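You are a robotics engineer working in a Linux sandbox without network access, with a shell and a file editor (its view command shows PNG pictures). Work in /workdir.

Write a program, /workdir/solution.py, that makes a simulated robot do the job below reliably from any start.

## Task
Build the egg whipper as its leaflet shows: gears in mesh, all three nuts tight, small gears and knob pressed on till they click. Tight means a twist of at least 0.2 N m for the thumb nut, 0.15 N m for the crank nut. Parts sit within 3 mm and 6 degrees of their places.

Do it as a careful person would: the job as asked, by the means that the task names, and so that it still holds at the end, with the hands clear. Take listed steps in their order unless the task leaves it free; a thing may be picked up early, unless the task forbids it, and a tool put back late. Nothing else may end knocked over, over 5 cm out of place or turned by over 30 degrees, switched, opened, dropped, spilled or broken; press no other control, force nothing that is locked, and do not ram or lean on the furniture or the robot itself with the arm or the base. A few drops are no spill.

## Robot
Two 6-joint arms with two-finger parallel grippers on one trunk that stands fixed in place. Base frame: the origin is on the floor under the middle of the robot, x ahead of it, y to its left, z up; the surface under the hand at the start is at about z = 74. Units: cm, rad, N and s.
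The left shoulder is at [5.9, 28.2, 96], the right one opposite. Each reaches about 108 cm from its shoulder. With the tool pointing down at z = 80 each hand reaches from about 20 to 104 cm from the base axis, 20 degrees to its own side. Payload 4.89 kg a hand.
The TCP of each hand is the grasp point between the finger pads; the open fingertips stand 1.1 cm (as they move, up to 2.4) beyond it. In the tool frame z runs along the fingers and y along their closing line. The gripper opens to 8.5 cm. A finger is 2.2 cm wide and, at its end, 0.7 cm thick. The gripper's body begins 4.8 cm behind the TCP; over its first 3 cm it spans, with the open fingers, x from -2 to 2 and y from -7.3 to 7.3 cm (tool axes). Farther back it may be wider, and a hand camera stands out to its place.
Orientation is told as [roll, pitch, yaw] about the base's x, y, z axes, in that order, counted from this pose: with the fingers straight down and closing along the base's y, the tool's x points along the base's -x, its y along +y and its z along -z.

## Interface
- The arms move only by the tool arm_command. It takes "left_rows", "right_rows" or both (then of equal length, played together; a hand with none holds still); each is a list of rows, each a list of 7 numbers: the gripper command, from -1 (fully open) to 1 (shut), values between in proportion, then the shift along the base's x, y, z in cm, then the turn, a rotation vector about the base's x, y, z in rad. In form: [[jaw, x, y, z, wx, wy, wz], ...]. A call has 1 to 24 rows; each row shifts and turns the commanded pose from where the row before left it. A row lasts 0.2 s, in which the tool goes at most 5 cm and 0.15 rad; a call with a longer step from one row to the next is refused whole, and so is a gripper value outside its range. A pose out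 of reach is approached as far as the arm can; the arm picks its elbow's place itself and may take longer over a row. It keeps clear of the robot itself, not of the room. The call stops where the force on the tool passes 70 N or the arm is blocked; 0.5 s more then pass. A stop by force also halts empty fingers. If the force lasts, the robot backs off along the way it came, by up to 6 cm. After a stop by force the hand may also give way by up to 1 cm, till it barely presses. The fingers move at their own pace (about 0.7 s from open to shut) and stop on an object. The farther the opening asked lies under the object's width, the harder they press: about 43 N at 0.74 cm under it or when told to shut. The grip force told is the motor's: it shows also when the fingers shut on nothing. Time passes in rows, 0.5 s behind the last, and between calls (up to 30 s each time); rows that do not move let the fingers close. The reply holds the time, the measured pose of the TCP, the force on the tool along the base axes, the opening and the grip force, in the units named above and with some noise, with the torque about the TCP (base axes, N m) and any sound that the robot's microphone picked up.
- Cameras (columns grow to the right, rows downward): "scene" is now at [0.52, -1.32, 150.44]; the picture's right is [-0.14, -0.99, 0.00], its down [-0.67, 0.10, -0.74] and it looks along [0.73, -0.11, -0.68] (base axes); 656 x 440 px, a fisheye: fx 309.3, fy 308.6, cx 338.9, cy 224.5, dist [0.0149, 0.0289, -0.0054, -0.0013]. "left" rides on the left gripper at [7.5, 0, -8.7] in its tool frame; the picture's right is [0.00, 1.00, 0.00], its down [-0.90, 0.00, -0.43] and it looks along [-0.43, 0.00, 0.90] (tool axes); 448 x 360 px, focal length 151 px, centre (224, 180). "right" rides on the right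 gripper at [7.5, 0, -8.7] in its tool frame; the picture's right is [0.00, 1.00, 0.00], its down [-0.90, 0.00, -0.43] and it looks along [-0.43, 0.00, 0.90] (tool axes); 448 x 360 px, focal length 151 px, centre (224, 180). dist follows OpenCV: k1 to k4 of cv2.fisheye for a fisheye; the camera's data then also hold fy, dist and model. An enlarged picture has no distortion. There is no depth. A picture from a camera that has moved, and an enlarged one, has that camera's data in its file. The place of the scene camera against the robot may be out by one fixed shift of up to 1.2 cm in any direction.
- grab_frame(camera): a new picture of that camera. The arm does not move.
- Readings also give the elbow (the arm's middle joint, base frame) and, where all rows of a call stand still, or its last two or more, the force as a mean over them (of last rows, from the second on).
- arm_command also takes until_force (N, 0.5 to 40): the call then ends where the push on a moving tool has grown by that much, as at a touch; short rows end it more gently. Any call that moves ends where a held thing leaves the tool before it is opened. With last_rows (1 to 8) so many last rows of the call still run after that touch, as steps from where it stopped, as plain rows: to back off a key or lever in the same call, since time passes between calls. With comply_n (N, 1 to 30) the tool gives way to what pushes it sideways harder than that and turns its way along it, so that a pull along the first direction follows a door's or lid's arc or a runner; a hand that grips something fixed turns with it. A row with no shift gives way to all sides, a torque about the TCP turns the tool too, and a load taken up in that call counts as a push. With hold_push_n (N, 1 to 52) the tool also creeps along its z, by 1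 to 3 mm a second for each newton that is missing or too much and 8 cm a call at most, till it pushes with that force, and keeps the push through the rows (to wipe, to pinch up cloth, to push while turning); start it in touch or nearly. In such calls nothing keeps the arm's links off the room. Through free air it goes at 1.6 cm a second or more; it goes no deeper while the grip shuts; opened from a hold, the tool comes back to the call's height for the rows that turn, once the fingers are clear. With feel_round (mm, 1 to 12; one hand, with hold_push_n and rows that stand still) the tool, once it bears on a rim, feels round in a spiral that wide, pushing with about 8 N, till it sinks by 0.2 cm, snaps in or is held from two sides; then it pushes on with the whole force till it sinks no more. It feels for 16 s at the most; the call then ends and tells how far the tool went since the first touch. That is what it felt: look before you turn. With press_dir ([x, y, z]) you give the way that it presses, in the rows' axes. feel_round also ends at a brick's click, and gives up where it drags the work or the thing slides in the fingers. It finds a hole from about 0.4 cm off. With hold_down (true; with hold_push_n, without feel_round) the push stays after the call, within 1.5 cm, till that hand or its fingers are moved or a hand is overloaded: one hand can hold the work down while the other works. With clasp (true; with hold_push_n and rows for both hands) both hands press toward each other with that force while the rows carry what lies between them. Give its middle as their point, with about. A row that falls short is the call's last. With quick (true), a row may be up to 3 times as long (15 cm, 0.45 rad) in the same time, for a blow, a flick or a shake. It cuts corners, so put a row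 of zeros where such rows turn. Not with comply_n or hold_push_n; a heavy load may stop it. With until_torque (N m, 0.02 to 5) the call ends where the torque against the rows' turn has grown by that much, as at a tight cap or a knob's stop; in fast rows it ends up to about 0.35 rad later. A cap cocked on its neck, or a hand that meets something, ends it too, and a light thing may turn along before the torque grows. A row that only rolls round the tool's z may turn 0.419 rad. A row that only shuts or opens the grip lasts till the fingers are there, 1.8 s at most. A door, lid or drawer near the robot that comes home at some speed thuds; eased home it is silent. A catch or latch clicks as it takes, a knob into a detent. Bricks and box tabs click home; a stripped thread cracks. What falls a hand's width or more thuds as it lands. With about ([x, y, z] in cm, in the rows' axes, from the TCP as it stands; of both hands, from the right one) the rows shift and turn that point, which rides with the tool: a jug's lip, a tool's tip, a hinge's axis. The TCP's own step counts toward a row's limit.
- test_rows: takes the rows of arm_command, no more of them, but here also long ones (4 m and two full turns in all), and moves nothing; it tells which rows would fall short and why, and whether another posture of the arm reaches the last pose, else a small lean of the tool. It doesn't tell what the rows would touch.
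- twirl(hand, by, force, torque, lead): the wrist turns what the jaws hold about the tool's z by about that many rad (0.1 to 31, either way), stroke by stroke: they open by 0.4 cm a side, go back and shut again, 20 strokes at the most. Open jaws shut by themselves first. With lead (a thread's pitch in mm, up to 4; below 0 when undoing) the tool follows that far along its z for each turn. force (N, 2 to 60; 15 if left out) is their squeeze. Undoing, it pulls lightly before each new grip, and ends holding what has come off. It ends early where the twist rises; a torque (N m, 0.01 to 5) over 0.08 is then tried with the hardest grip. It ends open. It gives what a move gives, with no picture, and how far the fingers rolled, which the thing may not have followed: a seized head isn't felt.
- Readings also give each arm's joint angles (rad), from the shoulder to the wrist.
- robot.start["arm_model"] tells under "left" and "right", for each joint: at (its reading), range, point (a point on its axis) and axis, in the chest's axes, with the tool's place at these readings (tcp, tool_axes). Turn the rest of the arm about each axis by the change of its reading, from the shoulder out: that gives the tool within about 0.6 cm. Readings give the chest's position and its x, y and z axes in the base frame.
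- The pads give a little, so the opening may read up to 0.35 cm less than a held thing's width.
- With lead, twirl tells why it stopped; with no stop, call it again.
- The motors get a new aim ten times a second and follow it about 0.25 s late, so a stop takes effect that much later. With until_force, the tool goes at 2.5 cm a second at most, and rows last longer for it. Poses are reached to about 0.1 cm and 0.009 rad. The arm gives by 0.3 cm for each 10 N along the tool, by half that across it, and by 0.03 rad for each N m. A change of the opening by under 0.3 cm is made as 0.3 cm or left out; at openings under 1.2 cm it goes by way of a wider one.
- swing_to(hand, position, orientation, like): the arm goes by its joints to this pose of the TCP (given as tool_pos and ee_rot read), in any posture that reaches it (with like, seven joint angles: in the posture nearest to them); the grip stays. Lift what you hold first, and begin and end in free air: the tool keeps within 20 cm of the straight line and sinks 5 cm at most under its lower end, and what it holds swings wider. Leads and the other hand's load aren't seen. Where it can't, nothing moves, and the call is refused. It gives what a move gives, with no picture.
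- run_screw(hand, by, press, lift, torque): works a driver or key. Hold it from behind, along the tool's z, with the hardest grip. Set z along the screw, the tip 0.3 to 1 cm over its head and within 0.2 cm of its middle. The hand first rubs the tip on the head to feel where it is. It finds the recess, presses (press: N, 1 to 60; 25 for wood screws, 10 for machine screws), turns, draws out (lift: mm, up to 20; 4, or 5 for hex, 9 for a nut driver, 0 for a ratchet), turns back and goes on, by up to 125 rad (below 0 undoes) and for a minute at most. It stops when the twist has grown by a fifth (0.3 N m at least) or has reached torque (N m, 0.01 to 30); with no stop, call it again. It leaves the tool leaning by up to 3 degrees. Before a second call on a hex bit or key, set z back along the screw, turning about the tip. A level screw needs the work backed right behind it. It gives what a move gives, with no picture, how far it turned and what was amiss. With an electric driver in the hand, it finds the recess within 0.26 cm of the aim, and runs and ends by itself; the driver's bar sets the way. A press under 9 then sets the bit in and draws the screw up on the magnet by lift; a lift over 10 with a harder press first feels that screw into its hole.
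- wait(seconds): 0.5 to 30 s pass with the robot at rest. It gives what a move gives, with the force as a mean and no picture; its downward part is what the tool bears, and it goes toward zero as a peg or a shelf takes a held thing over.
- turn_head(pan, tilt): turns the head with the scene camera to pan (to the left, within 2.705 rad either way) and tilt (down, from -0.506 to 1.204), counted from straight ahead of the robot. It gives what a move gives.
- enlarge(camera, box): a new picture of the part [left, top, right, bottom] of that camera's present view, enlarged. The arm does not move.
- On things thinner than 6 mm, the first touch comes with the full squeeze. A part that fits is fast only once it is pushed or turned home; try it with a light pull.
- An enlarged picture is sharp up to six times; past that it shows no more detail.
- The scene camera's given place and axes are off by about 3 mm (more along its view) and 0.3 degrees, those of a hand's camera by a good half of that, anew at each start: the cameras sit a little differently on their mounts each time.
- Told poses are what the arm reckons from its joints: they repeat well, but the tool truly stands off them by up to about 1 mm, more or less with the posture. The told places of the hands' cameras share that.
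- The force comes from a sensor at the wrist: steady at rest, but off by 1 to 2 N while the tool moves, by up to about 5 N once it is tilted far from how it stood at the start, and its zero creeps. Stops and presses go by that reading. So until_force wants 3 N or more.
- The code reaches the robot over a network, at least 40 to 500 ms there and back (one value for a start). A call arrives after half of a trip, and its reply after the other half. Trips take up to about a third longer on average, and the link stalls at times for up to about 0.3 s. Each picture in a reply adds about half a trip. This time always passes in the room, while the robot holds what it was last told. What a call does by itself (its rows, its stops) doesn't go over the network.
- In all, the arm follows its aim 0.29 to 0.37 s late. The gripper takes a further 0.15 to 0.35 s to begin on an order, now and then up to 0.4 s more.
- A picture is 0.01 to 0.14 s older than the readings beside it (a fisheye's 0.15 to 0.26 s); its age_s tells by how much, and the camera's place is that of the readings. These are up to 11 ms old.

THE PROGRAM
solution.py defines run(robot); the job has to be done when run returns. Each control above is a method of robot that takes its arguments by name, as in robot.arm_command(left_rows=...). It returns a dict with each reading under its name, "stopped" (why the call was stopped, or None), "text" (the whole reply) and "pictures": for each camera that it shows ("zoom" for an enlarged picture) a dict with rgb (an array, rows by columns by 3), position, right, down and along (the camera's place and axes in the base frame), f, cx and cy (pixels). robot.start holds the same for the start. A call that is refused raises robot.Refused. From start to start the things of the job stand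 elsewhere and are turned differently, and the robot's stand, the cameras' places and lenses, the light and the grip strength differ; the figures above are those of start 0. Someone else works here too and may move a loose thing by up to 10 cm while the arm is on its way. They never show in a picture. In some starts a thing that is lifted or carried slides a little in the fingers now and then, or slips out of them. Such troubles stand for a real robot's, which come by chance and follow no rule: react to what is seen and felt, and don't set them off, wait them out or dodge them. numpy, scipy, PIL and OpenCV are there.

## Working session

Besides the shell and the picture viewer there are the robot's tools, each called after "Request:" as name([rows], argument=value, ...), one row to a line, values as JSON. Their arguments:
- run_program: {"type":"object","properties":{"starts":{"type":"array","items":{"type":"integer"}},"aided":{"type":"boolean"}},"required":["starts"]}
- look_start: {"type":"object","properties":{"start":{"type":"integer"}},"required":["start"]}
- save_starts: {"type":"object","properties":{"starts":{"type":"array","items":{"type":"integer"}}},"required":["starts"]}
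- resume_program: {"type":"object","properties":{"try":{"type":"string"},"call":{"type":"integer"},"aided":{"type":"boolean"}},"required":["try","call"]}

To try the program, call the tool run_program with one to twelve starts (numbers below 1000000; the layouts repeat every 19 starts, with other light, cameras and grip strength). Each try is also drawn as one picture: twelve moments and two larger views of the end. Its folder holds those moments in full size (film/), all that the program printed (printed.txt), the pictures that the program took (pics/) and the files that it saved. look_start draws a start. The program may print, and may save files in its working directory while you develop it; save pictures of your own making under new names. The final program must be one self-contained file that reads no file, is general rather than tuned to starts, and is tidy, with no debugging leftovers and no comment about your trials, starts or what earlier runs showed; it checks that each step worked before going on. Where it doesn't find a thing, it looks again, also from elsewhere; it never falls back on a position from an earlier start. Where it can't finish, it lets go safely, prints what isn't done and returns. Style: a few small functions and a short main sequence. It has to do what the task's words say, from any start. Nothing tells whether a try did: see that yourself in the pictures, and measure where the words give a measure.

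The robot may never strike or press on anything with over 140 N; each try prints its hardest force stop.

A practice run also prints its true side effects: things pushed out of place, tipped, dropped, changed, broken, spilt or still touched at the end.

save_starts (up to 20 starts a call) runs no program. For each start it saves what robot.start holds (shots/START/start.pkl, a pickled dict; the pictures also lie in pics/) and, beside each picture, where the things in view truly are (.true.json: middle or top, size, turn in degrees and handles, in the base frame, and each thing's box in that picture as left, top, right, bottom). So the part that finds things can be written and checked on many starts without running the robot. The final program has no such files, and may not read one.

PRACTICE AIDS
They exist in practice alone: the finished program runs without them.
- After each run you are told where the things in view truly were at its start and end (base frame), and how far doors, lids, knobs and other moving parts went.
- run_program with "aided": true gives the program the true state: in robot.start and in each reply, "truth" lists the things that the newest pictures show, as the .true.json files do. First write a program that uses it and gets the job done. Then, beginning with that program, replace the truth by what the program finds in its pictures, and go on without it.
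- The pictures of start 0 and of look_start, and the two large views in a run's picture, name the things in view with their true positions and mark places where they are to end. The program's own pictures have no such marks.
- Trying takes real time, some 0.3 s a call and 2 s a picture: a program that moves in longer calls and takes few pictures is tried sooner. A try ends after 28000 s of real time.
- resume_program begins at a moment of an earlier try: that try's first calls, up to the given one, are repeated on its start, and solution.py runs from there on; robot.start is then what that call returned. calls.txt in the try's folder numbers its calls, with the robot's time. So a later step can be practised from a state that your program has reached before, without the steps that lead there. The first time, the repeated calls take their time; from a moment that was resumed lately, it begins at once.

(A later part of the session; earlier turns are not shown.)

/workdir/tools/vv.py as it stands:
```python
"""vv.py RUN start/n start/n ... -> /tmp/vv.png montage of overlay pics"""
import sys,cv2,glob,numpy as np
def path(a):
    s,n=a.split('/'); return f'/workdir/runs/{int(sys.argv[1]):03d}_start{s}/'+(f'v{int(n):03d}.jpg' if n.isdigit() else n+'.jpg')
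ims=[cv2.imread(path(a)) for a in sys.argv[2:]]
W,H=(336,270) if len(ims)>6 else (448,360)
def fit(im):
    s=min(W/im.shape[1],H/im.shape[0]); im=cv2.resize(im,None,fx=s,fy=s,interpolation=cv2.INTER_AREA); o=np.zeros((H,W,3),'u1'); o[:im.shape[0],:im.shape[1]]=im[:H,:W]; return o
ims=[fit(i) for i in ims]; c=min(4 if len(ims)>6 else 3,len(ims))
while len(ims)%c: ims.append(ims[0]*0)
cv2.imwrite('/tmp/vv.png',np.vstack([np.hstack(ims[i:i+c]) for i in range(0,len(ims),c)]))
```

```bash
cd /workdir; cat src/00_head.py src/10_geometry.py src/40_arm.py src/50_bench.py
```

```text
"""Build the egg whipper as its leaflet shows.

The parts are found in the head camera's picture. A hand camera then measures each part, first
where it lies and again in the fingers, and measures the place where it is to go. Every seat,
click and twist is checked before the next step. Lengths are in cm, poses are 4 x 4 matrices.
"""
import itertools
import re
from contextlib import suppress
from dataclasses import dataclass, field, replace
from functools import cached_property

import cv2
import numpy as np
from numpy import array, pi
from numpy.linalg import inv, norm
from scipy.optimize import least_squares
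from scipy.spatial.transform import Rotation

TABLE = 74.0
UP = array([0.0, 0.0, 1.0])


class Trouble(Exception):
    """A step did not work."""


class NoWay(Trouble):
    """An arm cannot get to where it is wanted."""
# ---------------------------------------------------------------- geometry

def unit(v):
    return v / (norm(v, axis=-1, keepdims=True) + 1e-9)


def wrap(angle, period=2 * pi):
    return (angle + period / 2) % period - period / 2


def pose(place=(0, 0, 0), turn=(0, 0, 0)):
    """One pose or many, from places and rotation vectors."""
    place, turn = np.broadcast_arrays(array(place, float), array(turn, float))
    out = np.zeros(place.shape[:-1] + (4, 4))
    out[..., :3, :3] = Rotation.from_rotvec(turn.reshape(-1, 3).copy()).as_matrix().reshape(place.shape + (3,))
    out[..., :3, 3], out[..., 3, 3] = place, 1
    return out


def spin(yaw):
    return pose(turn=np.multiply.outer(yaw, UP))


def shift(x=0, y=0, z=0):
    return pose((x, y, z))


def turned(frame, vectors):
    return vectors @ np.swapaxes(frame[..., :3, :3], -1, -2)


def moved(frame, points):
    return turned(frame, points) + frame[..., None, :3, 3]


def turn_of(frame):
    return Rotation.from_matrix(frame[..., :3, :3]).as_rotvec()


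def yaw_of(frame):
    return np.arctan2(frame[..., 1, 0] - frame[..., 0, 1], frame[..., 0, 0] + frame[..., 1, 1])


def nudged(frame, change):
    """The pose shifted by change[:3] and turned about its own origin by change[3:]."""
    out = pose(turn=change[..., 3:]) @ frame
    out[..., :3, 3] = frame[:3, 3] + change[..., :3]
    return out


def grid(*axes):
    return np.stack(np.meshgrid(*axes, indexing="ij"), -1).reshape(-1, len(axes))


def block(half_x, half_y, bottom, top, x=0.0, y=0.0, corner=0.0):
    """An upright box with rounded corners."""
    return [x, y, half_x, half_y, corner, bottom, top]


def drum(radius, bottom, top, x=0.0, y=0.0):
    return block(radius, radius, bottom, top, x, y, radius)


def distance(points, blocks):
    """Signed distance from points to the nearest of the blocks."""
    x, y, half_x, half_y, corner, bottom, top = array(blocks, "f4").T
    points = points.astype("f4")
    dx = abs(points[..., :1] - x) - half_x + corner
    dy = abs(points[..., 1:2] - y) - half_y + corner
    flat = np.hypot(dx.clip(0), dy.clip(0)) + np.maximum(dx, dy).clip(max=0) - corner
    tall = np.maximum(bottom - points[..., 2:], points[..., 2:] - top)
    return (np.hypot(flat.clip(0), tall.clip(0)) + np.maximum(flat, tall).clip(max=0)).min(-1)


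# An edge is a row: point (3), direction (3), the side from which it shows (3), and, for the
# outline of a round flank, how far it stands off the point as seen from the camera (1).

def ring(radius, z, x=0.0, y=0.0, side=0, count=36, lid=0):
    angle = np.arange(count) * 2 * pi / count
    out = np.c_[np.cos(angle), np.sin(angle), 0 * angle]
    return np.c_[radius * out + [x, y, z], np.cross(UP, out), side * out + lid * UP, 0 * angle]


def line(start, end, count, side=0):
    start, end = array(start, float), array(end, float)
    along, share = unit(end - start), (np.arange(count)[:, None] + 0.5) / count
    return np.c_[start + share * (end - start), np.tile([*along, *(side * np.cross(along, UP)), 0], (count, 1))]


def flank(radius, bottom, top_radius, top, x=0.0, y=0.0, count=5):
    axis = line((x, y, bottom), (x, y, top), count)[:, :9]
    radii = np.linspace(radius, top_radius, 2 * count + 1)[1::2]
    return np.r_[np.c_[axis, radii], np.c_[axis, -radii]]


def lathed(*corners):
    """All the edges of a round body, from the radius and height of each corner of its outline."""
    flanks = [flank(*low, *high, count=int(2 + 2 * (high[1] - low[1]))) for low, high in itertools.pairwise(corners) if high[1] > low[1]]
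    return np.vstack(flanks + [ring(radius, z, count=int(20 + 10 * radius)) for radius, z in corners])


def frame_edges(half_x, half_y, z, x=0.0, y=0.0, corner=0.0, side=0, counts=(12, 8)):
    """The outline of a rounded rectangle."""
    rows = []
    for quarter in range(4):
        a, b = (half_y, half_x) if quarter % 2 else (half_x, half_y)
        piece = [line((corner - a, -b, z), (a - corner, -b, z), counts[quarter % 2], side)]
        if corner:
            piece.append(ring(corner, z, a - corner, b - corner, side, 16)[1:4])
        rows.append(placed(shift(x, y) @ spin(quarter * pi / 2), np.vstack(piece)))
    return np.vstack(rows)


def teeth(count, root, tip, z, lid=0):
    tooth = np.r_[line((root, -0.2, z), (tip - 0.3, -0.19, z), 2), line((root, 0.2, z), (tip - 0.3, 0.19, z), 2),
                  line((tip, -0.1, z), (tip, 0.1, z), 1)]
    tooth[:, 8] = lid
    return np.vstack(placed(spin(np.arange(count) * 2 * pi / count), tooth))


def placed(frame, edges):
    stand_off = np.broadcast_to(edges[:, 9:], frame.shape[:-2] + (len(edges), 1))
    return np.concatenate([moved(frame, edges[:, :3]), turned(frame, edges[:, 3:6]),
                           turned(frame, edges[:, 6:9]), stand_off], -1)
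# ---------------------------------------------------------------- the arms

DOWN = pose(turn=(0, pi, 0))
CAMERA = array([7.5, 0.0, -8.66])
CAMERA_SEAT = pose(CAMERA, (0, -0.4447, 0)) @ spin(pi / 2)
WIDE_OPEN = 8.5


def fingertip(opening):
    """How far the fingertips stand beyond the TCP."""
    return np.interp(opening, [0, 1.2, 2.5, 4.2, 6.4, 8.5], [2.39, 2.43, 2.40, 2.22, 1.78, 1.08])


def finger_blocks(opening):
    """The palm, and each finger with its links."""
    tip, half = fingertip(opening), opening / 2
    links = min(4.0, 7.3 - half) / 2
    return [block(1.9, 3.0, -9, -5.0)] + [one for side in (-1, 1) for one in (
        block(1.1, 0.42, tip - 3.7, tip, y=side * (half + 0.42)),
        block(1.6, 1.1, tip - 5.8, tip - 3.4, y=side * (half + 1.4)),
        block(2.0, links, tip - 8.0, tip - 5.6, y=side * (half + links)))]


def balls(blocks):
    """Balls that fill the blocks: rows of x, y, z, radius."""
    rows = []
    for x, y, half_x, half_y, corner, bottom, top in blocks:
        halves = array([half_x, half_y, (top - bottom) / 2])
        radius = min(halves.min(), 4.0) if corner == 0 else min(max(halves.min(), corner / 3), 4.0)
        inner = (halves - radius).clip(0)
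        centres = grid(*(np.linspace(-h, h, int(np.ceil(1.3 * h / max(radius, 0.5))) + 1) for h in inner))
        rows.append(np.c_[centres + [x, y, (top + bottom) / 2], np.full(len(centres), radius)])
    return np.vstack(rows)


def gripper_balls(opening):
    return balls(finger_blocks(opening) + [
        block(2.0, 6.0 + 0.16 * opening, -10, -5.6), drum(3.9, -26, -8),
        block(3.0, 1.4, -11.5, -8.0, x=6.3), block(1.6, 2.0, -12, -8.2, x=-4.1)])


class Arm:
    """One arm with its gripper and camera."""

    def __init__(self, robot, side):
        self.robot, self.side, self.sign = robot, side, 1 if side == "left" else -1
        self.shoulder = array([6.0, 42.0 * self.sign, 96.0])
        self.rest = shift(38, 53 * self.sign, 112) @ DOWN
        self.mount, self.jaw = shift(), -1.0
        self.load, self.hold = None, None    # the thing in the fingers, and its pose in the tool's frame
        self.source = None                   # where that thing was taken from
        self.drift = shift()                 # from the pose in the readings to the steadier one in the pictures
        self.sounds = []
        self.read(robot.start)
        self.aim = self.tool

    def read(self, reply):
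        turn = Rotation.from_euler("xyz", reply[self.side + "_ee_rot"]).as_rotvec()
        self.tool = self.drift @ pose(reply[self.side + "_tool_pos"], turn) @ DOWN
        self.opening, self.force = reply[self.side + "_opening"], array(reply[self.side + "_contact_force"])
        self.moment = array(reply[self.side + "_moment"])
        self.sounds.append(reply.get("heard"))
        return reply

    def wrist(self, tools):
        """The wrist's middle, the axis across the arm's plane, and the axis of the fifth joint."""
        middle = tools[..., :3, 3] - 24.2 * tools[..., :3, 2]
        out = (middle - self.shoulder)[..., :2]
        swing = np.arctan2(out[..., 1], out[..., 0]) + self.sign * np.arcsin(13.6 / norm(out, axis=-1).clip(14))
        across = spin(swing)[..., :3, 1]
        return middle, across, np.cross(tools[..., :3, 2], across)

    def roll(self, tools):
        """The last joint's angle."""
        fifth = self.wrist(tools)[2]
        return np.arctan2((tools[..., :3, 1] * fifth).sum(-1), -(tools[..., :3, 0] * fifth).sum(-1))

    def unrolled(self, tool):
        """The pose, turned about its own z until the last joint stands in the middle of its range."""
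        return tool @ spin(-self.roll(tool))

    def reaches(self, tools, slack=0.0):
        """Whether the arm can take the poses; with a slack of 1 the limits are stretched as far as they go."""
        middle, across, fifth = self.wrist(tools)
        stretch = norm(middle - 10 * unit(fifth) + 13.6 * self.sign * across - self.shoulder, axis=-1)
        off_trunk = middle[..., 0] - 22.5 + (self.sign * middle[..., 1]).clip(-28, 18) / 3
        margins = [2 * (80.7 - stretch), stretch - 18.5, off_trunk, 20 * (norm(fifth, axis=-1) - 0.4), 12 * (2.9 - abs(self.roll(tools)))]
        return np.min(margins, 0) > -slack

    def body(self, tools, opening):
        """Balls that stand for the gripper and the wrist: their centres and their radii."""
        hand = gripper_balls(opening)
        middle, across, fifth = self.wrist(tools)
        joints = [middle - back * unit(fifth) + aside * self.sign * across
                  for back, aside in ((-2, 0), (4, 0), (10, 0), (10, 7), (10, 14))]
        return np.concatenate([moved(tools, hand[:, :3]), np.stack(joints, -2)], -2), np.r_[hand[:, 3], [5.0] * 5]

    def between(self, start, end, step=4.0):
        """Poses that lead to the end pose on a straight line, the last joint keeping within its range."""
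        rolls = self.roll(array([start, end]))
        count = int(1 + norm((end - start)[:3, 3]) / step)
        while True:
            share = np.arange(count + 1) / count
            poses = start + share[:, None, None] * (end - start)
            z = poses[:, :3, 2] = unit(poses[:, :3, 2])
            back, roll = -unit(self.wrist(poses)[2]), (rolls[0] + share * (rolls[1] - rolls[0]))[:, None]
            poses[:, :3, 0] = np.cos(roll) * back + np.sin(roll) * np.cross(z, back)
            poses[:, :3, 1] = np.cross(z, poses[:, :3, 0])
            sharpest = norm(turn_of(poses[1:] @ inv(poses[:-1])), axis=1).max() / 0.14
            if sharpest < 1 or count > 200:
                return poses[1:]
            count = int(count * min(sharpest, 3)) + 1

    def follow(self, poses, **options):
        """Play the poses, one a row. Returns the reply; only a stop that the options ask for is no trouble."""
        for first in range(0, len(poses), 24):
            path = np.r_[[self.aim], poses[first:first + 24]]
            rows = np.c_[np.full(len(path) - 1, self.jaw), np.diff(path[:, :3, 3], axis=0), turn_of(path[1:] @ inv(path[:-1]))]
            reply = self.read(self.robot.arm_command(**{self.side + "_rows": rows.tolist()}, **options))
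            self.aim = self.tool if reply["stopped"] or "hold_push_n" in options or "comply_n" in options else path[-1]
            if reply["stopped"]:
                if not options:
                    raise Trouble(f"the {self.side} arm stopped: {reply['stopped']}")
                break
        if "out of reach" in reply["text"] and norm(self.aim - self.tool) > 0.4:
            self.aim = self.tool
            raise NoWay(f"the {self.side} arm falls short")
        return reply

    def slide(self, way, step=2.0, **options):
        count = int(1 + norm(way) / step)
        return self.follow(pose(np.outer(np.arange(1, count + 1) / count, way)) @ self.aim, **options)

    def move(self, goal, step=4.0, **options):
        return self.follow(self.between(self.aim, goal, step), **options)

    def lift(self, height, step=2.0, **options):
        return self.slide(height * UP, step, **options)

    def open_to(self, opening):
        self.jaw = float(np.clip(1 - 2 * opening / WIDE_OPEN, -1, 1))
        return self.follow([self.aim])

    def twirl(self, angle, **options):
        reply = self.read(self.robot.twirl(hand=self.side, by=float(angle), **options))
        self.aim, self.jaw = self.tool, 1 - 2 * self.opening / WIDE_OPEN
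        return reply

    def holds(self):
        """Whether the fingers stand as far apart as their load is wide."""
        if not self.load:
            return False
        grip = self.load.kind.grip
        return self.opening > 0.4 if grip.loose else abs(self.opening - grip.width + 0.1) < 0.45 and self.opening > 0.3 * grip.width

    def overreach(self):
        """How much farther down its load the fingertips reach than they are meant to."""
        grip, tips = self.load.kind.grip, grid((-1.1, 1.1), [0], [fingertip(self.opening)])
        return grip.point[2] - grip.below - moved(inv(self.hold), tips)[:, 2].min()

    def short(self):
        """How far short of its seat the load is when the fingertips meet the host."""
        return max(self.load.kind.grip.short + self.overreach(), 0) if self.load.kind.grip.short else 0

    def look(self, point, radius):
        """An enlarged picture of what lies within the radius of the point."""
        seen = moved(inv(self.tool @ CAMERA_SEAT), point[None])[0]
        middle = (array([224, 180]) + 151.3 * seen[:2] / max(seen[2], 1)).clip(20, [428, 340])
        half = max(30, 160 * radius / max(seen[2], 1)) * array([1.24, 1])
        box = np.r_[middle - half, middle + half].clip(0, [448, 360, 448, 360])
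        picture = self.robot.enlarge(camera=self.side, box=[int(edge) for edge in box])["pictures"]["zoom"]
        axes = Rotation.from_matrix(np.c_[picture["right"], picture["down"], picture["along"]])
        tool = pose(picture["position"], axes.as_rotvec()) @ inv(CAMERA_SEAT)
        self.drift = pose((tool - self.tool)[:3, 3]) @ self.drift
        self.aim = self.tool = tool
        return View(picture, tool, self.mount, finger_blocks(self.opening))
# ---------------------------------------------------------------- the bench and the way over it

TALLEST = 9.5       # of the loose things
# How far a route keeps from things at its start, on the way and at its goal: the first of these that can be had.
MARGINS = [(2.0, 2.0, 2.0), (0.6, 2.0, 0.6), (0.0, 1.0, 0.0), (-0.7, 0.6, -0.7), (-3.0, 0.3, -0.7)]
TURNING_HAND = [drum(2.9, -1.2, 2.4), drum(4.5, -3.4, -1), drum(7.2, -8, -3.2), drum(9.5, -12, -8),
                drum(6, -18, -12), drum(18, -31, -18)]


@dataclass(eq=False)
class Thing:
    kind: Kind
    pose: np.ndarray
    mounted: bool = False
    handled: bool = False        # whether a hand left it at this pose

    @property
    def middle(self):
        return moved(self.pose, self.kind.middle[None])[0]

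    @property
    def outline(self):
        return moved(self.pose, thinned(self.kind.edges, 16)[:, :3])

    def settle(self):
        """Take it that the thing has come to rest on the table, lying about as it was held."""
        rest = min(self.kind.rests, key=lambda rest: abs(rest - self.pose)[2, :3] @ (0.1, 0.1, 1))
        turn = yaw_of(self.pose @ inv(rest)) if abs(rest[2, 2]) > 0.7 else np.arctan2(self.pose[1, 2], self.pose[0, 2])
        middle, self.pose = self.middle, shift(z=TABLE) @ spin(turn) @ rest
        self.pose = shift(*(middle - self.middle)[:2]) @ self.pose


class Bench:
    """The robot, and what is known to stand on the table."""

    def __init__(self, robot):
        self.robot, self.things, self.area = robot, [], None
        self.arms = [Arm(robot, "left"), Arm(robot, "right")]
        self.head_mount, self.first_view = shift(), None
        self.faults = []         # what is wrong with parts that are on for good
        self.dropped = set()     # the names of parts that have been dropped
        self.tried = []          # the grasps that have been tried in the present step

    def all(self, kind, mounted=False):
        return [thing for thing in self.things if thing.kind.name == kind.name and thing.mounted == mounted]

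    def looks(self, kind):
        """What a loose thing of this kind is to be looked for as."""
        return TUMBLED[kind.name] if kind.name in self.dropped & TUMBLED.keys() else UPRIGHT[kind.name]

    def shelves(self):
        """The whipper's upper plates, as far as they are on: the solid body of each, and the middle of its top."""
        plates = [(plate.kind.blocks[0], plate.pose) for kind in (DECK, BRIDGE) for plate in self.all(kind, mounted=True)]
        return [(([slab], frame), moved(frame, array([[*slab[:2], slab[6]]]))[0]) for slab, frame in plates]

    def level(self, point):
        """How high above the table a thing lies that has this point in it."""
        return max([0.0] + [top[2] - TABLE for (slab, frame), top in self.shelves()
                            if top[2] < point[2] and distance(moved(inv(frame), point[None]) * [1, 1, 0], slab)[0] < 1.0])

    def other(self, arm):
        return self.arms[arm is self.arms[0]]

    def bodies(self, near, reach, skip=None):
        """The solid bodies within reach of the points, but for the thing to skip and what the hands hold."""
        skipped = [skip] + [arm.load for arm in self.arms]
        return [(thing.kind.blocks, thing.pose) for thing in self.things if thing not in skipped
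                and norm(near[..., :2] - thing.pose[:2, 3], axis=-1).min() < reach + thing.kind.radius]

    def hiding(self, thing, skip=None):
        """The bodies that may hide the thing from a hand's camera."""
        held = [(arm.load.kind.blocks, arm.tool @ arm.hold) for arm in self.arms if arm.load not in (None, thing)]
        return self.bodies(thing.pose[:3, 3], thing.kind.radius + 10, skip or thing) + held

    def gaps(self, arm, tools, opening, skip=None, carried=False, floor=0.0):
        """For each pose of the tool, how far each ball of the arm (and its load) keeps from the room and from under things."""
        centres, radii = arm.body(tools, opening)
        if carried and arm.load:
            load = balls(arm.load.kind.blocks)
            centres, radii = np.concatenate([centres, moved(tools @ arm.hold, load[:, :3])], -2), np.r_[radii, load[:, 3]]
        gaps = np.minimum(centres[..., 2] - TABLE - floor, 99 if self.area is None else self.area[1, 0] - centres[..., 0])
        other = self.other(arm)
        for blocks, frame in self.bodies(centres, 8, skip) + ([(TURNING_HAND, other.tool)] if other.load else []):
            blocks = [[*one[:5], -99, one[6]] for one in blocks] if frame[2, 2] > 0.7 else blocks
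            gaps = np.minimum(gaps, distance(moved(inv(frame), centres), blocks))
        return gaps - radii

    def clearance(self, arm, tools, floor=0.0):
        return self.gaps(arm, tools, arm.opening, carried=True, floor=floor).min(-1)

    def route(self, arm, goal):
        """The shortest of some plain routes that keeps clear of everything and passes over whatever may lie loose."""
        ends = array([arm.aim, goal])
        inward = unit((arm.shoulder - ends[:, :3, 3]) * [1, 1, 0])
        plans = [ends]
        for height, backs in itertools.product(TABLE + np.arange(13, 44, 3), itertools.product((0, 2.5, 7, 15), repeat=2)):
            plans.append(np.r_[[ends[0]], pose(array(backs)[:, None] * inward + (height - ends[:, 2:3, 3]).clip(0) * UP) @ ends, [goal]])
        plans.sort(key=lambda plan: norm(np.diff(plan[:, :3, 3], axis=0), axis=1).sum())
        at_ends = np.maximum(self.clearance(arm, ends) - 0.15, (-9, -0.7))

        def clear(poses, margins):
            away = norm(poses[:, None, :2, 3] - ends[:, :2, 3], axis=2)
            needed = (np.minimum(margins[::2], at_ends) + 0.5 * away).min(1).clip(max=margins[1])
            return (self.clearance(arm, poses, ((TALLEST + 0.5 - needed) * (away.min(1) > 3))[:, None]) > needed).all()

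        for margins, plan in itertools.product(MARGINS, plans):
            if arm.reaches(plan[1:-1], 1).all() and clear(plan, margins):
                legs = [leg for leg in zip(plan, plan[1:]) if norm(leg[1] - leg[0]) > 1e-6] or [ends]
                poses = np.concatenate([arm.between(*leg, step=1.5) for leg in legs])
                if arm.reaches(poses[:-1], 1).all() and clear(poses, margins):
                    return np.concatenate([arm.between(*leg) for leg in legs])
        raise NoWay(f"the {arm.side} arm finds no clear way")

    def travel(self, arm, goal, wary=0.0):
        """Go to the goal; within the wary distance of it, go slowly and stop at a touch."""
        if not self.other(arm).load:
            self.park(self.other(arm))
        poses = self.route(arm, goal)
        far = len(np.trim_zeros(norm((poses - goal)[:, :3, 3], axis=1) >= wary, "b"))
        if far:
            arm.follow(poses[:far])
        if far < len(poses) and arm.follow(poses[far:], until_force=12)["stopped"]:
            raise Trouble(f"the {arm.side} hand was stopped on its way down")

    def park(self, arm):
        if norm(arm.aim - arm.rest) > 1:
            arm.follow(self.route(arm, arm.rest))

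    def go_over(self, arm, tool, points, skip=None, line=UP, off=0.0):
        """Go to a clear pose near the tool's from which the camera sees the points, about this far off the line of sight."""
        middle = points.mean(0)
        above = (middle - moved(tool, CAMERA[None])[0]) * [1, 1, 0]
        steps = np.arange(-12, 12.1, 2.0)
        tools = pose(grid(steps, steps, [3, 5.5, 8, 10.5, 14, 19]) + above) @ tool
        eyes = moved(tools, CAMERA[None])[:, 0]
        costs = 1.2 * abs(norm(unit(eyes - middle) - line, axis=1) - off) + 0.02 * norm(eyes - middle, axis=1)
        seen = moved(inv(tools @ CAMERA_SEAT), middle[None])[:, 0]
        good = arm.reaches(tools) & (abs(seen[:, :2]) < 0.9 * seen[:, 2:]).all(1)
        good[good] = self.clearance(arm, tools[good], TALLEST - 1) > 1.5 if good.any() else []
        if not good.any():
            raise NoWay(f"the {arm.side} camera cannot get a view")
        tools, eyes, costs = tools[good], eyes[good], costs[good]
        bodies = self.bodies(middle, 12, skip) + [(finger_blocks(arm.opening), tools)]
        if arm.load:
            bodies.append((arm.load.kind.blocks, tools @ arm.hold))
        self.travel(arm, tools[(costs - 2 * in_sight(eyes, points, bodies).mean(-1)).argmin()])
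```

```bash
cd /workdir; cat src/55_finding.py; python3 tools/vv.py 038_start114 94 112 115 2>&1 | tail -1; cat tools/load.py | head -60
```

```text
# ---------------------------------------------------------------- finding things

def overview(bench):
    """The whole table from the head's camera, with both arms out of the way."""
    for arm in bench.arms:
        bench.park(arm)
    bench.robot.turn_head(pan=0, tilt=0.8)
    boxes = [[u - 72, v - 72, u + 72, v + 72] for u in (338, 225, 455) for v in (275, 175)]
    pictures = [bench.robot.enlarge(camera="scene", box=box)["pictures"]["zoom"] for box in boxes]
    return View(mosaic(pictures), mount=bench.head_mount)


def survey(view, area):
    """Everything that this view shows on the table."""
    things = []
    for kind in SEARCH_ORDER:
        margin = {RACK: [[0, 0], [0, -12]], EGG_TRAY: [[0, -12], [0, 0]]}.get(kind, 0)
        for _, frame in likely(view, kind, area + margin)[:1]:
            things.append(Thing(kind, frame))
            view.cover(kind.blocks[kind is RACK:], frame)
    return things


def likely(view, kind, area, rests=None):
    return [(score, frame) for score, frame in candidates(view, kind, area, 6, rests) if score > LEAST_SCORE.get(kind, 0.3)]


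def square(centre, half):
    return centre[:2] + array([[-half], [half]])


def search_views(bench, tops):
    """Views to search, each with an area and a level: the head's, first where it has changed, then the hands'.

    Besides the table they cover the plates that have these tops.
    """
    view, on_tops = overview(bench), [(1, square(top, 11), top[2] - TABLE) for top in tops]
    for mask, area, level in [(view.changed_since(bench.first_view), bench.area + [[-2, -20], [0, 25]], 0), *on_tops, (1, bench.area, 0)]:
        view.limit(mask)
        yield view, area, level
    for place in [*tops, *grid((86, 62, 38), (14, -12, 40, -38), [TABLE])]:
        arm, level = bench.arms[int(place[1] < 0)], place[2] - TABLE
        with suppress(NoWay):
            bench.go_over(arm, arm.unrolled(pose(place + (26 - level) * UP) @ DOWN), place[None])
            yield arm.look(place, 20), square(place, 11 if level else 19).clip(*bench.area), level


def sightings(bench, kind):
    """Things that may be of this kind: those that are known, then those that a new search turns up."""
    yield from bench.all(kind)
    kind, offered = bench.looks(kind), []
    for view, area, level in search_views(bench, [top for _, top in bench.shelves() if kind.name in bench.dropped]):
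        for thing in bench.things:
            if thing.mounted or thing.kind.grip:
                view.cover([one for one in thing.kind.blocks if thing.pose[2, 3] + one[6] > TABLE + level + 0.2], thing.pose)
        rated = [(score - 0.2 * rank, Thing(kind, frame)) for rest in shift(z=level) @ kind.rests
                 for rank, (score, frame) in enumerate(likely(view, kind, area, [rest])[:3])]
        for _, thing in sorted(rated, key=lambda one: -one[0])[:5]:
            if abs(bench.level(thing.middle) - level) < 0.1 and all(norm(thing.middle - middle) > 3 for middle in offered):
                offered.append(thing.middle)
                bench.things.append(thing)
                yield thing


def find(bench, kind, examine):
    """The first thing of this kind that stands up to a close look, and what that look gave."""
    for thing in sightings(bench, kind):
        result = examine(thing)
        if result:
            return thing, result
        bench.things.remove(thing)
    raise Trouble(f"the {kind.name} cannot be found")


def calibrate(bench, arm, base):
    """Learn how the hand's camera truly sits, from views of the base at several turns of the wrist."""
    middle, views, arm.mount = base.pose[:3, 3] + 5 * UP, [], shift()
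    for yaw in (-2.2, -0.7, 0.8, 2.3):
        bench.travel(arm, arm.unrolled(shift(*middle[:2], TABLE + 24) @ DOWN) @ spin(yaw))
        views.append(arm.look(middle, 13))
    frame = next((frame for view in views for _, frame in likely(view, BASE, square(middle, 12))), None)
    if frame is None:
        return False
    singly = [refine([view], BASE, frame, (0.8, 0.8, 0.6, 0.003, 0.003, 0.05), [])[0] for view in views]
    edges = [visible(view, BASE.edges, seen, [(BASE.blocks, seen)]) for view, seen in zip(views, singly)]
    spread = array([0.5, 0.5, 0.01, 0.002, 0.002, 0.05, 0.3, 0.3, 0.3, 0.006, 0.006, 0.006])

    def mount(x):
        return pose(CAMERA + x[6:9], x[9:]) @ pose(-CAMERA)

    def where(x, view):
        return view.tool @ inv(view.tool @ mount(x)) @ nudged(frame, x[:6])

    def misfits(x):
        gaps = [moved(where(x, view) - seen, thinned(BASE.edges, 12)[:, :3]) for view, seen in zip(views, singly)]
        return np.r_[np.ravel(gaps) / 0.1, x / spread]

    x = fit(views, edges, where, least_squares(misfits, np.zeros(12), loss="cauchy").x, spread, window=0.12)
    if min(borne_out(view, rows, where(x, view)) for view, rows in zip(views, edges)) < 0.68:
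        return False
    arm.mount, base.pose = mount(x), nudged(frame, x[:6])
    return True


def take_stock(bench):
    """Find the parts, and set all three cameras right by the base."""
    def examine(base):
        seen = base.pose
        return all(calibrate(bench, arm, base) for arm in bench.arms) and list((base.pose - seen)[:2, 3])

    view = overview(bench)
    bench.first_view, bench.area = view.thumbnail(), table_extent(view)
    bench.things = survey(view, bench.area)
    base, error = find(bench, BASE, examine)
    base.mounted = True
    if norm(error) < 2.5:
        bench.head_mount = shift(*error)
        for thing in bench.things:
            thing.pose = thing.pose if thing is base else bench.head_mount @ thing.pose


def resting_spread(kind):
    return array([0.2, 0.2, 0.1 + 8 * kind.lean, 0.004 + kind.lean, 0.004 + kind.lean, 0.08])


def guesses(bench, arm, thing, reach):
    """How a loose thing may lie within reach of where it is expected, the likeliest first: in any of its rests, or as left."""
    kind = bench.looks(thing.kind)
    wide = arm.look(thing.middle, kind.span + reach + 1)
    for other in bench.all(kind) + bench.all(kind, mounted=True) + bench.all(LEAFLET) * (kind.name in bench.dropped):
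        if other is not thing:
            wide.cover(other.kind.blocks, other.pose)
    rated = []
    for rest in shift(z=bench.level(thing.middle)) @ kind.rests:
        for rank, (score, frame) in enumerate(candidates(wide, kind, square(thing.middle, reach + 1), 3, [rest])):
            guess = Thing(kind, frame)
            hidden = 1 - in_sight(wide.eye, guess.outline, bench.hiding(guess, thing)).mean()
            rated.append((score - 0.08 * rank - 0.3 * hidden - 0.01 * norm(guess.middle - thing.middle), guess))
    rated.sort(key=lambda one: -one[0])
    as_left = [Thing(kind, thing.pose, handled=True)] * (thing.handled and reach < 5)
    return as_left + [guess for score, guess in rated[:6] if score > rated[0][0] - 0.3]


@dataclass
class Match:
    """A guess at how a thing lies, fitted to some views."""
    guess: Thing
    views: list
    merit: float = 0.0           # how much of the views it explains
    support: float = 1.0         # in the least favourable view


def match(bench, views, guess, skip, leaning=False):
    """Fit the guess to the views, as resting on the table or as leaning on something."""
    kind, bodies = guess.kind, bench.hiding(guess, skip)
    spread = resting_spread(kind) * ([3, 3, 1, 1, 1, 3] if abs(guess.pose[2, 2]) < 0.7 else 1)
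    frame, support = refine(views, kind, guess.pose, (0.5, 0.5, 0.8, 0.35, 0.35, 0.25) if leaning else spread, bodies)
    result = Match(replace(guess, pose=frame), views)
    bonus = 0.1 * guess.handled + 0.12 * (frame[2, 2] > 0.7) - 0.15 * leaning
    for view in views:
        if len(views) > 1:
            frame, support = refine([view], kind, result.guess.pose, (0.06, 0.06, 0.06, 0.003, 0.003, 0.01), bodies)
        edges = visible(view, kind.edges, frame, [(kind.blocks, frame)])
        shown = view.outline(placed(frame, edges))[2].sum()
        result.merit += shown * (2 * support - 1 + edge_score(view, edges, frame[None], 0.05)[0] + bonus)
        result.support = min(result.support, support)
    return result


def identify(bench, arm, thing, tool, options):
    """The best of the guesses about one place, if it is borne out from above and, in doubt, from one side as well."""
    def look_at(guess):
        return arm.look(guess.middle, guess.kind.span + 0.7)

    def ranked(matches, least):
        return sorted((one for one in matches if one.support > least), key=lambda one: -one.merit)

    place, dropped, matches = options[0], thing.kind.name in bench.dropped, []
    tool = pose(place.middle - thing.middle) @ tool
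    if norm(place.middle - thing.middle) > 4:
        bench.go_over(arm, tool, place.outline, thing)
    for guess in options:
        views, reverse = [look_at(guess)], pose(guess.middle) @ spin(pi) @ pose(-guess.middle) @ guess.pose
        either_way = [guess] + [Thing(guess.kind, reverse)] * int(abs(reverse[2, 2]) < 0.7 and not guess.handled)
        matches += [match(bench, views, one, thing) for one in either_way]
    matches = ranked(matches, 0.45)[:4]
    if matches and (dropped or matches[0].support < 0.8):
        bench.go_over(arm, tool, place.outline, thing, unit(matches[0].views[0].eye - place.middle), 0.5)
        pairs = [(one.views + [look_at(one.guess)], one.guess) for one in matches]
        matches = ranked([match(bench, views, guess, thing) for views, guess in pairs], 0.55)
        if dropped and not (matches and matches[0].support > 0.85):
            matches = ranked(matches + [match(bench, views, guess, thing, leaning=True) for views, guess in pairs], 0.55)
    return matches[0] if matches else None


def inspect(bench, arm, thing, tool):
    """Look down on a loose thing and measure it. Returns the view, or None if the thing is not about there."""
    for reach in (3.0, 12.0):
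        bench.go_over(arm, tool, thing.outline, thing)
        options = guesses(bench, arm, thing, reach)
        while options:
            together = [guess for guess in options if norm(guess.middle - options[0].middle) < 4]
            options = [guess for guess in options if guess not in together]
            with suppress(NoWay):
                found = identify(bench, arm, thing, tool, together)
                if found:
                    thing.pose = found.guess.pose
                    thing.kind = UPRIGHT[thing.kind.name] if thing.pose[2, 2] > 0.7 else found.guess.kind
                    return found.views[0]


def bare_places(bench, radius):
    """Places on the table with room for a thing of this radius, the roomiest first."""
    view = overview(bench)
    xs, ys = np.arange(30, 90, 0.5), np.arange(-50, 50, 0.5)
    places = grid(xs, ys, [TABLE])
    light = tint(view.rgb)[..., 0]
    smooth = abs(cv2.GaussianBlur(light, (0, 0), 1.5) - cv2.GaussianBlur(light, (0, 0), 5)) < 0.05
    bare = sample(view.likeness("bare") * smooth, view.project(places)) > 0.2
    for blocks, frame in bench.bodies(places, 0):
        bare &= distance(moved(inv(frame), places + 0.5 * UP), [one[:5] + [-99, 99] for one in blocks]) > 0.5
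    room = 0.5 * cv2.distanceTransform(np.pad(bare.reshape(len(xs), -1), 1).astype("u1"), cv2.DIST_L2, 5)[1:-1, 1:-1].ravel()
    rated = [(rate, pose(place)) for rate, place in zip(room[room > radius + 1], places[room > radius + 1])]
    return [frame for _, frame in distinct(rated, 16, 6.0)] if rated else []
ValueError: not enough values to unpack (expected 2, got 1)
"""exec the src files into a namespace for offline tests"""
import glob,sys,pickle,json,time
sys.path.insert(0,'/workdir/tools')
from mont import mont
for _f in sorted(glob.glob('/workdir/src/[0-9]*.py')):
    exec(compile(open(_f).read(),_f,'exec'),globals())
np.set_printoptions(precision=3,suppress=True,linewidth=160)
def saved(s): return pickle.load(open(glob.glob(f'/workdir/runs/00[67]_start{19+s}/sv.pkl')[0],'rb'))
NAMES={'whipper base':'base','whipper bowl':'bowl','gear deck':'deck','bridge plate':'bridge','spacer sleeve':'sleeve','crank arm':'crank','yolk strainer':'strainer','crank knob':'knob'}
def truth(s):
    T={}
    for f in glob.glob(f'/workdir/shots/{s}/pics/*.true.json'):
        for t in json.load(open(f))['things']: T[t['name'],tuple(t['centre'])]=dict(t,name=NAMES.get(t['name'],t['name']))
    return list(T.values())
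def draw(v,E,im=None,z=1,col=(0,255,0)):
    if im is None: im=cv2.resize(v.rgb.clip(0,255).astype('u1'),None,fx=z,fy=z,interpolation=cv2.INTER_CUBIC)
    uv,n,ok=v.outline(E)
    for a in uv[ok]: cv2.circle(im,tuple(int(x) for x in ((a+.5)*z-.5)*16),16,col,-1,cv2.LINE_AA,4)
    return im
KINDS={k.name:k for k in SEARCH_ORDER}
def fitfile(run,n):
    vs,name,frame,spread,bodies,F=pickle.load(open(glob.glob(f'/workdir/runs/{run:03d}_*')[0]+f'/f{n:03d}.pkl','rb')); out=[]
    for rgb,eye,axes,focal,centre,tool,gr in vs:
        v=View.__new__(View); v.rgb=rgb.astype('f4'); v.eye,v.axes,v.focal,v.centre,v.tool,v.gripper=eye,axes,focal,centre,tool,gr; v.open=np.ones(rgb.shape[:2],'f4'); v.cache={}; out.append(v)
    return out,KINDS[name],frame,spread,bodies,F
def radial(v,F,z,r0,r1,a0=0,a1=2*pi,x=0,y=0,n=360,m=120):
    a=np.linspace(a0,a1,n); r=np.linspace(r0,r1,m)
    P=np.stack([x+r[:,None]*np.cos(a),y+r[:,None]*np.sin(a),z+0*r[:,None]*a],-1)
    return sample(v.rgb,v.project(moved(F,P.reshape(-1,3))).reshape(m,n,2)).clip(0,255).astype('u1')
def refit(run,n,spread=None,search=None,z=1,axes=shift()):
    vs,k,fr,sp,b,F=fitfile(run,n); G,sup=refine(vs,k,fr,sp if spread is None else spread,b,search,axes)
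    print(run,n,k.name,'sup %.2f'%sup,G[:3,3],'vs old',(G-F)[:3,3],G[:2,2])
    return draw(vs[-1],placed(G,visible(vs[-1],k.edges,G,b+[(k.blocks,G)])),z=z)
def ff(run,s,n):
    vs,name,frame,spread,bodies,F=pickle.load(open(f'/workdir/runs/{run:03d}_start{s}/f{n:03d}.pkl','rb'))[:6]; out=[]
    for rgb,eye,axes,focal,centre,tool,gr in vs:
        v=View.__new__(View); v.rgb=rgb.astype('f4'); v.eye,v.axes,v.focal,v.centre,v.tool,v.gripper=eye,axes,focal,centre,tool,gr; v.open=np.ones(rgb.shape[:2],'f4'); v.cache={}; out.append(v)
    return out,KINDS[name],frame,spread,bodies,F
def viewfile(f):
    v=View.__new__(View); rgb,v.eye,v.axes,v.focal,v.centre,v.tool,v.gripper=pickle.load(open(f,'rb')); v.rgb=rgb.astype('f4'); v.open=np.ones(rgb.shape[:2],'f4'); v.cache={}; return v
def sheet(ims,cols=4,size=(448,360)):
    ims=[cv2.resize(i,size) for i in ims]
    while len(ims)%cols: ims.append(0*ims[0])
    cv2.imwrite('/tmp/vv.png',np.vstack([np.hstack(ims[i:i+cols]) for i in range(0,len(ims),cols)])[...,::-1])
def picview(path):
    j=json.load(open(path.replace('.png','.json'))); j['rgb']=cv2.imread(path)[...,::-1]
    return j
class R:
    start={s+k:v for s,p in(('left',[38,53,112]),('right',[38,-53,112])) for k,v in (('_tool_pos',p),('_ee_rot',[0,0,0]),('_opening',8.5),('_contact_force',[0,0,0]),('_moment',[0,0,0]))}
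def bench_of(run,s,state='cal'):
    st=pickle.load(open(f'/workdir/runs/{run:03d}_start{s}/state_{state}.pkl','rb')); b=Bench(R); b.area=st['area']
    b.things=[Thing(KINDS[n],p,m) for n,p,m in st['things']]; return b
def told(p,r): return pose(p,Rotation.from_euler('xyz',r).as_rotvec())@DOWN
def overviews(run,s):
    """file lists of all the mosaics of a try"""
    F=[f for f in sorted(glob.glob(f'/workdir/runs/{run:03d}_start{s}/pics/*_zoom.json'),key=lambda f:int(f.split('/')[-1].split('_')[0])) if json.load(open(f))['position'][2]>140]
    return [F[i:i+6] for i in range(0,len(F),6)]
def overview_of(files):
    P=[picview(f.replace('.json','.png')) for f in files]
    for p in P: p.setdefault('f',p.get('fx'))
```

```bash
cd /workdir; python3 tools/vv.py 038_start114/94 038_start114/112 038_start114/115 2>&1 | tail -1
```

```text
ValueError: invalid literal for int() with base 10: '038_start114/94'
```

View /tmp/vv.png

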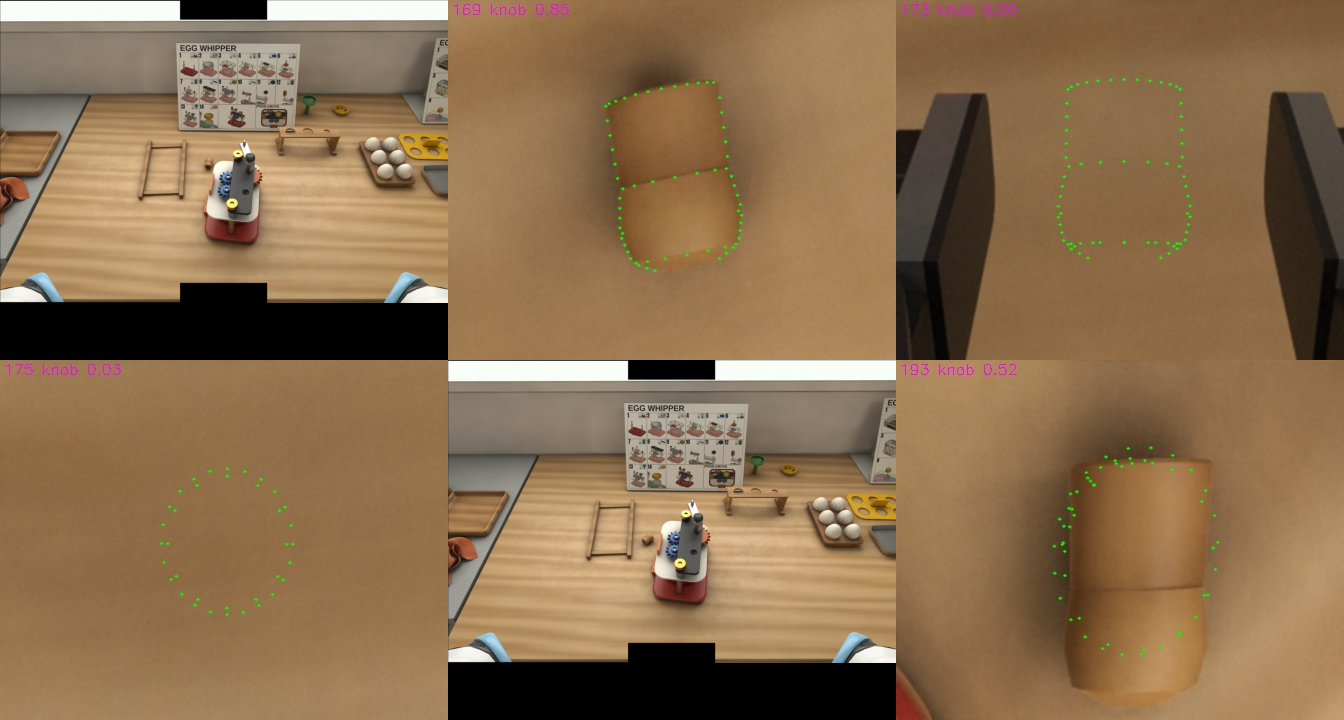

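```bash
cd /workdir; cat tools/vv.py; python3 tools/vv.py 38 114/94 114/112 114/115 2>&1 | tail -1
```

```text
"""vv.py RUN start/n start/n ... -> /tmp/vv.png montage of overlay pics"""
import sys,cv2,glob,numpy as np
def path(a):
    s,n=a.split('/'); return f'/workdir/runs/{int(sys.argv[1]):03d}_start{s}/'+(f'v{int(n):03d}.jpg' if n.isdigit() else n+'.jpg')
ims=[cv2.imread(path(a)) for a in sys.argv[2:]]
W,H=(336,270) if len(ims)>6 else (448,360)
def fit(im):
    s=min(W/im.shape[1],H/im.shape[0]); im=cv2.resize(im,None,fx=s,fy=s,interpolation=cv2.INTER_AREA); o=np.zeros((H,W,3),'u1'); o[:im.shape[0],:im.shape[1]]=im[:H,:W]; return o
ims=[fit(i) for i in ims]; c=min(4 if len(ims)>6 else 3,len(ims))
while len(ims)%c: ims.append(ims[0]*0)
cv2.imwrite('/tmp/vv.png',np.vstack([np.hstack(ims[i:i+c]) for i in range(0,len(ims),c)]))
```

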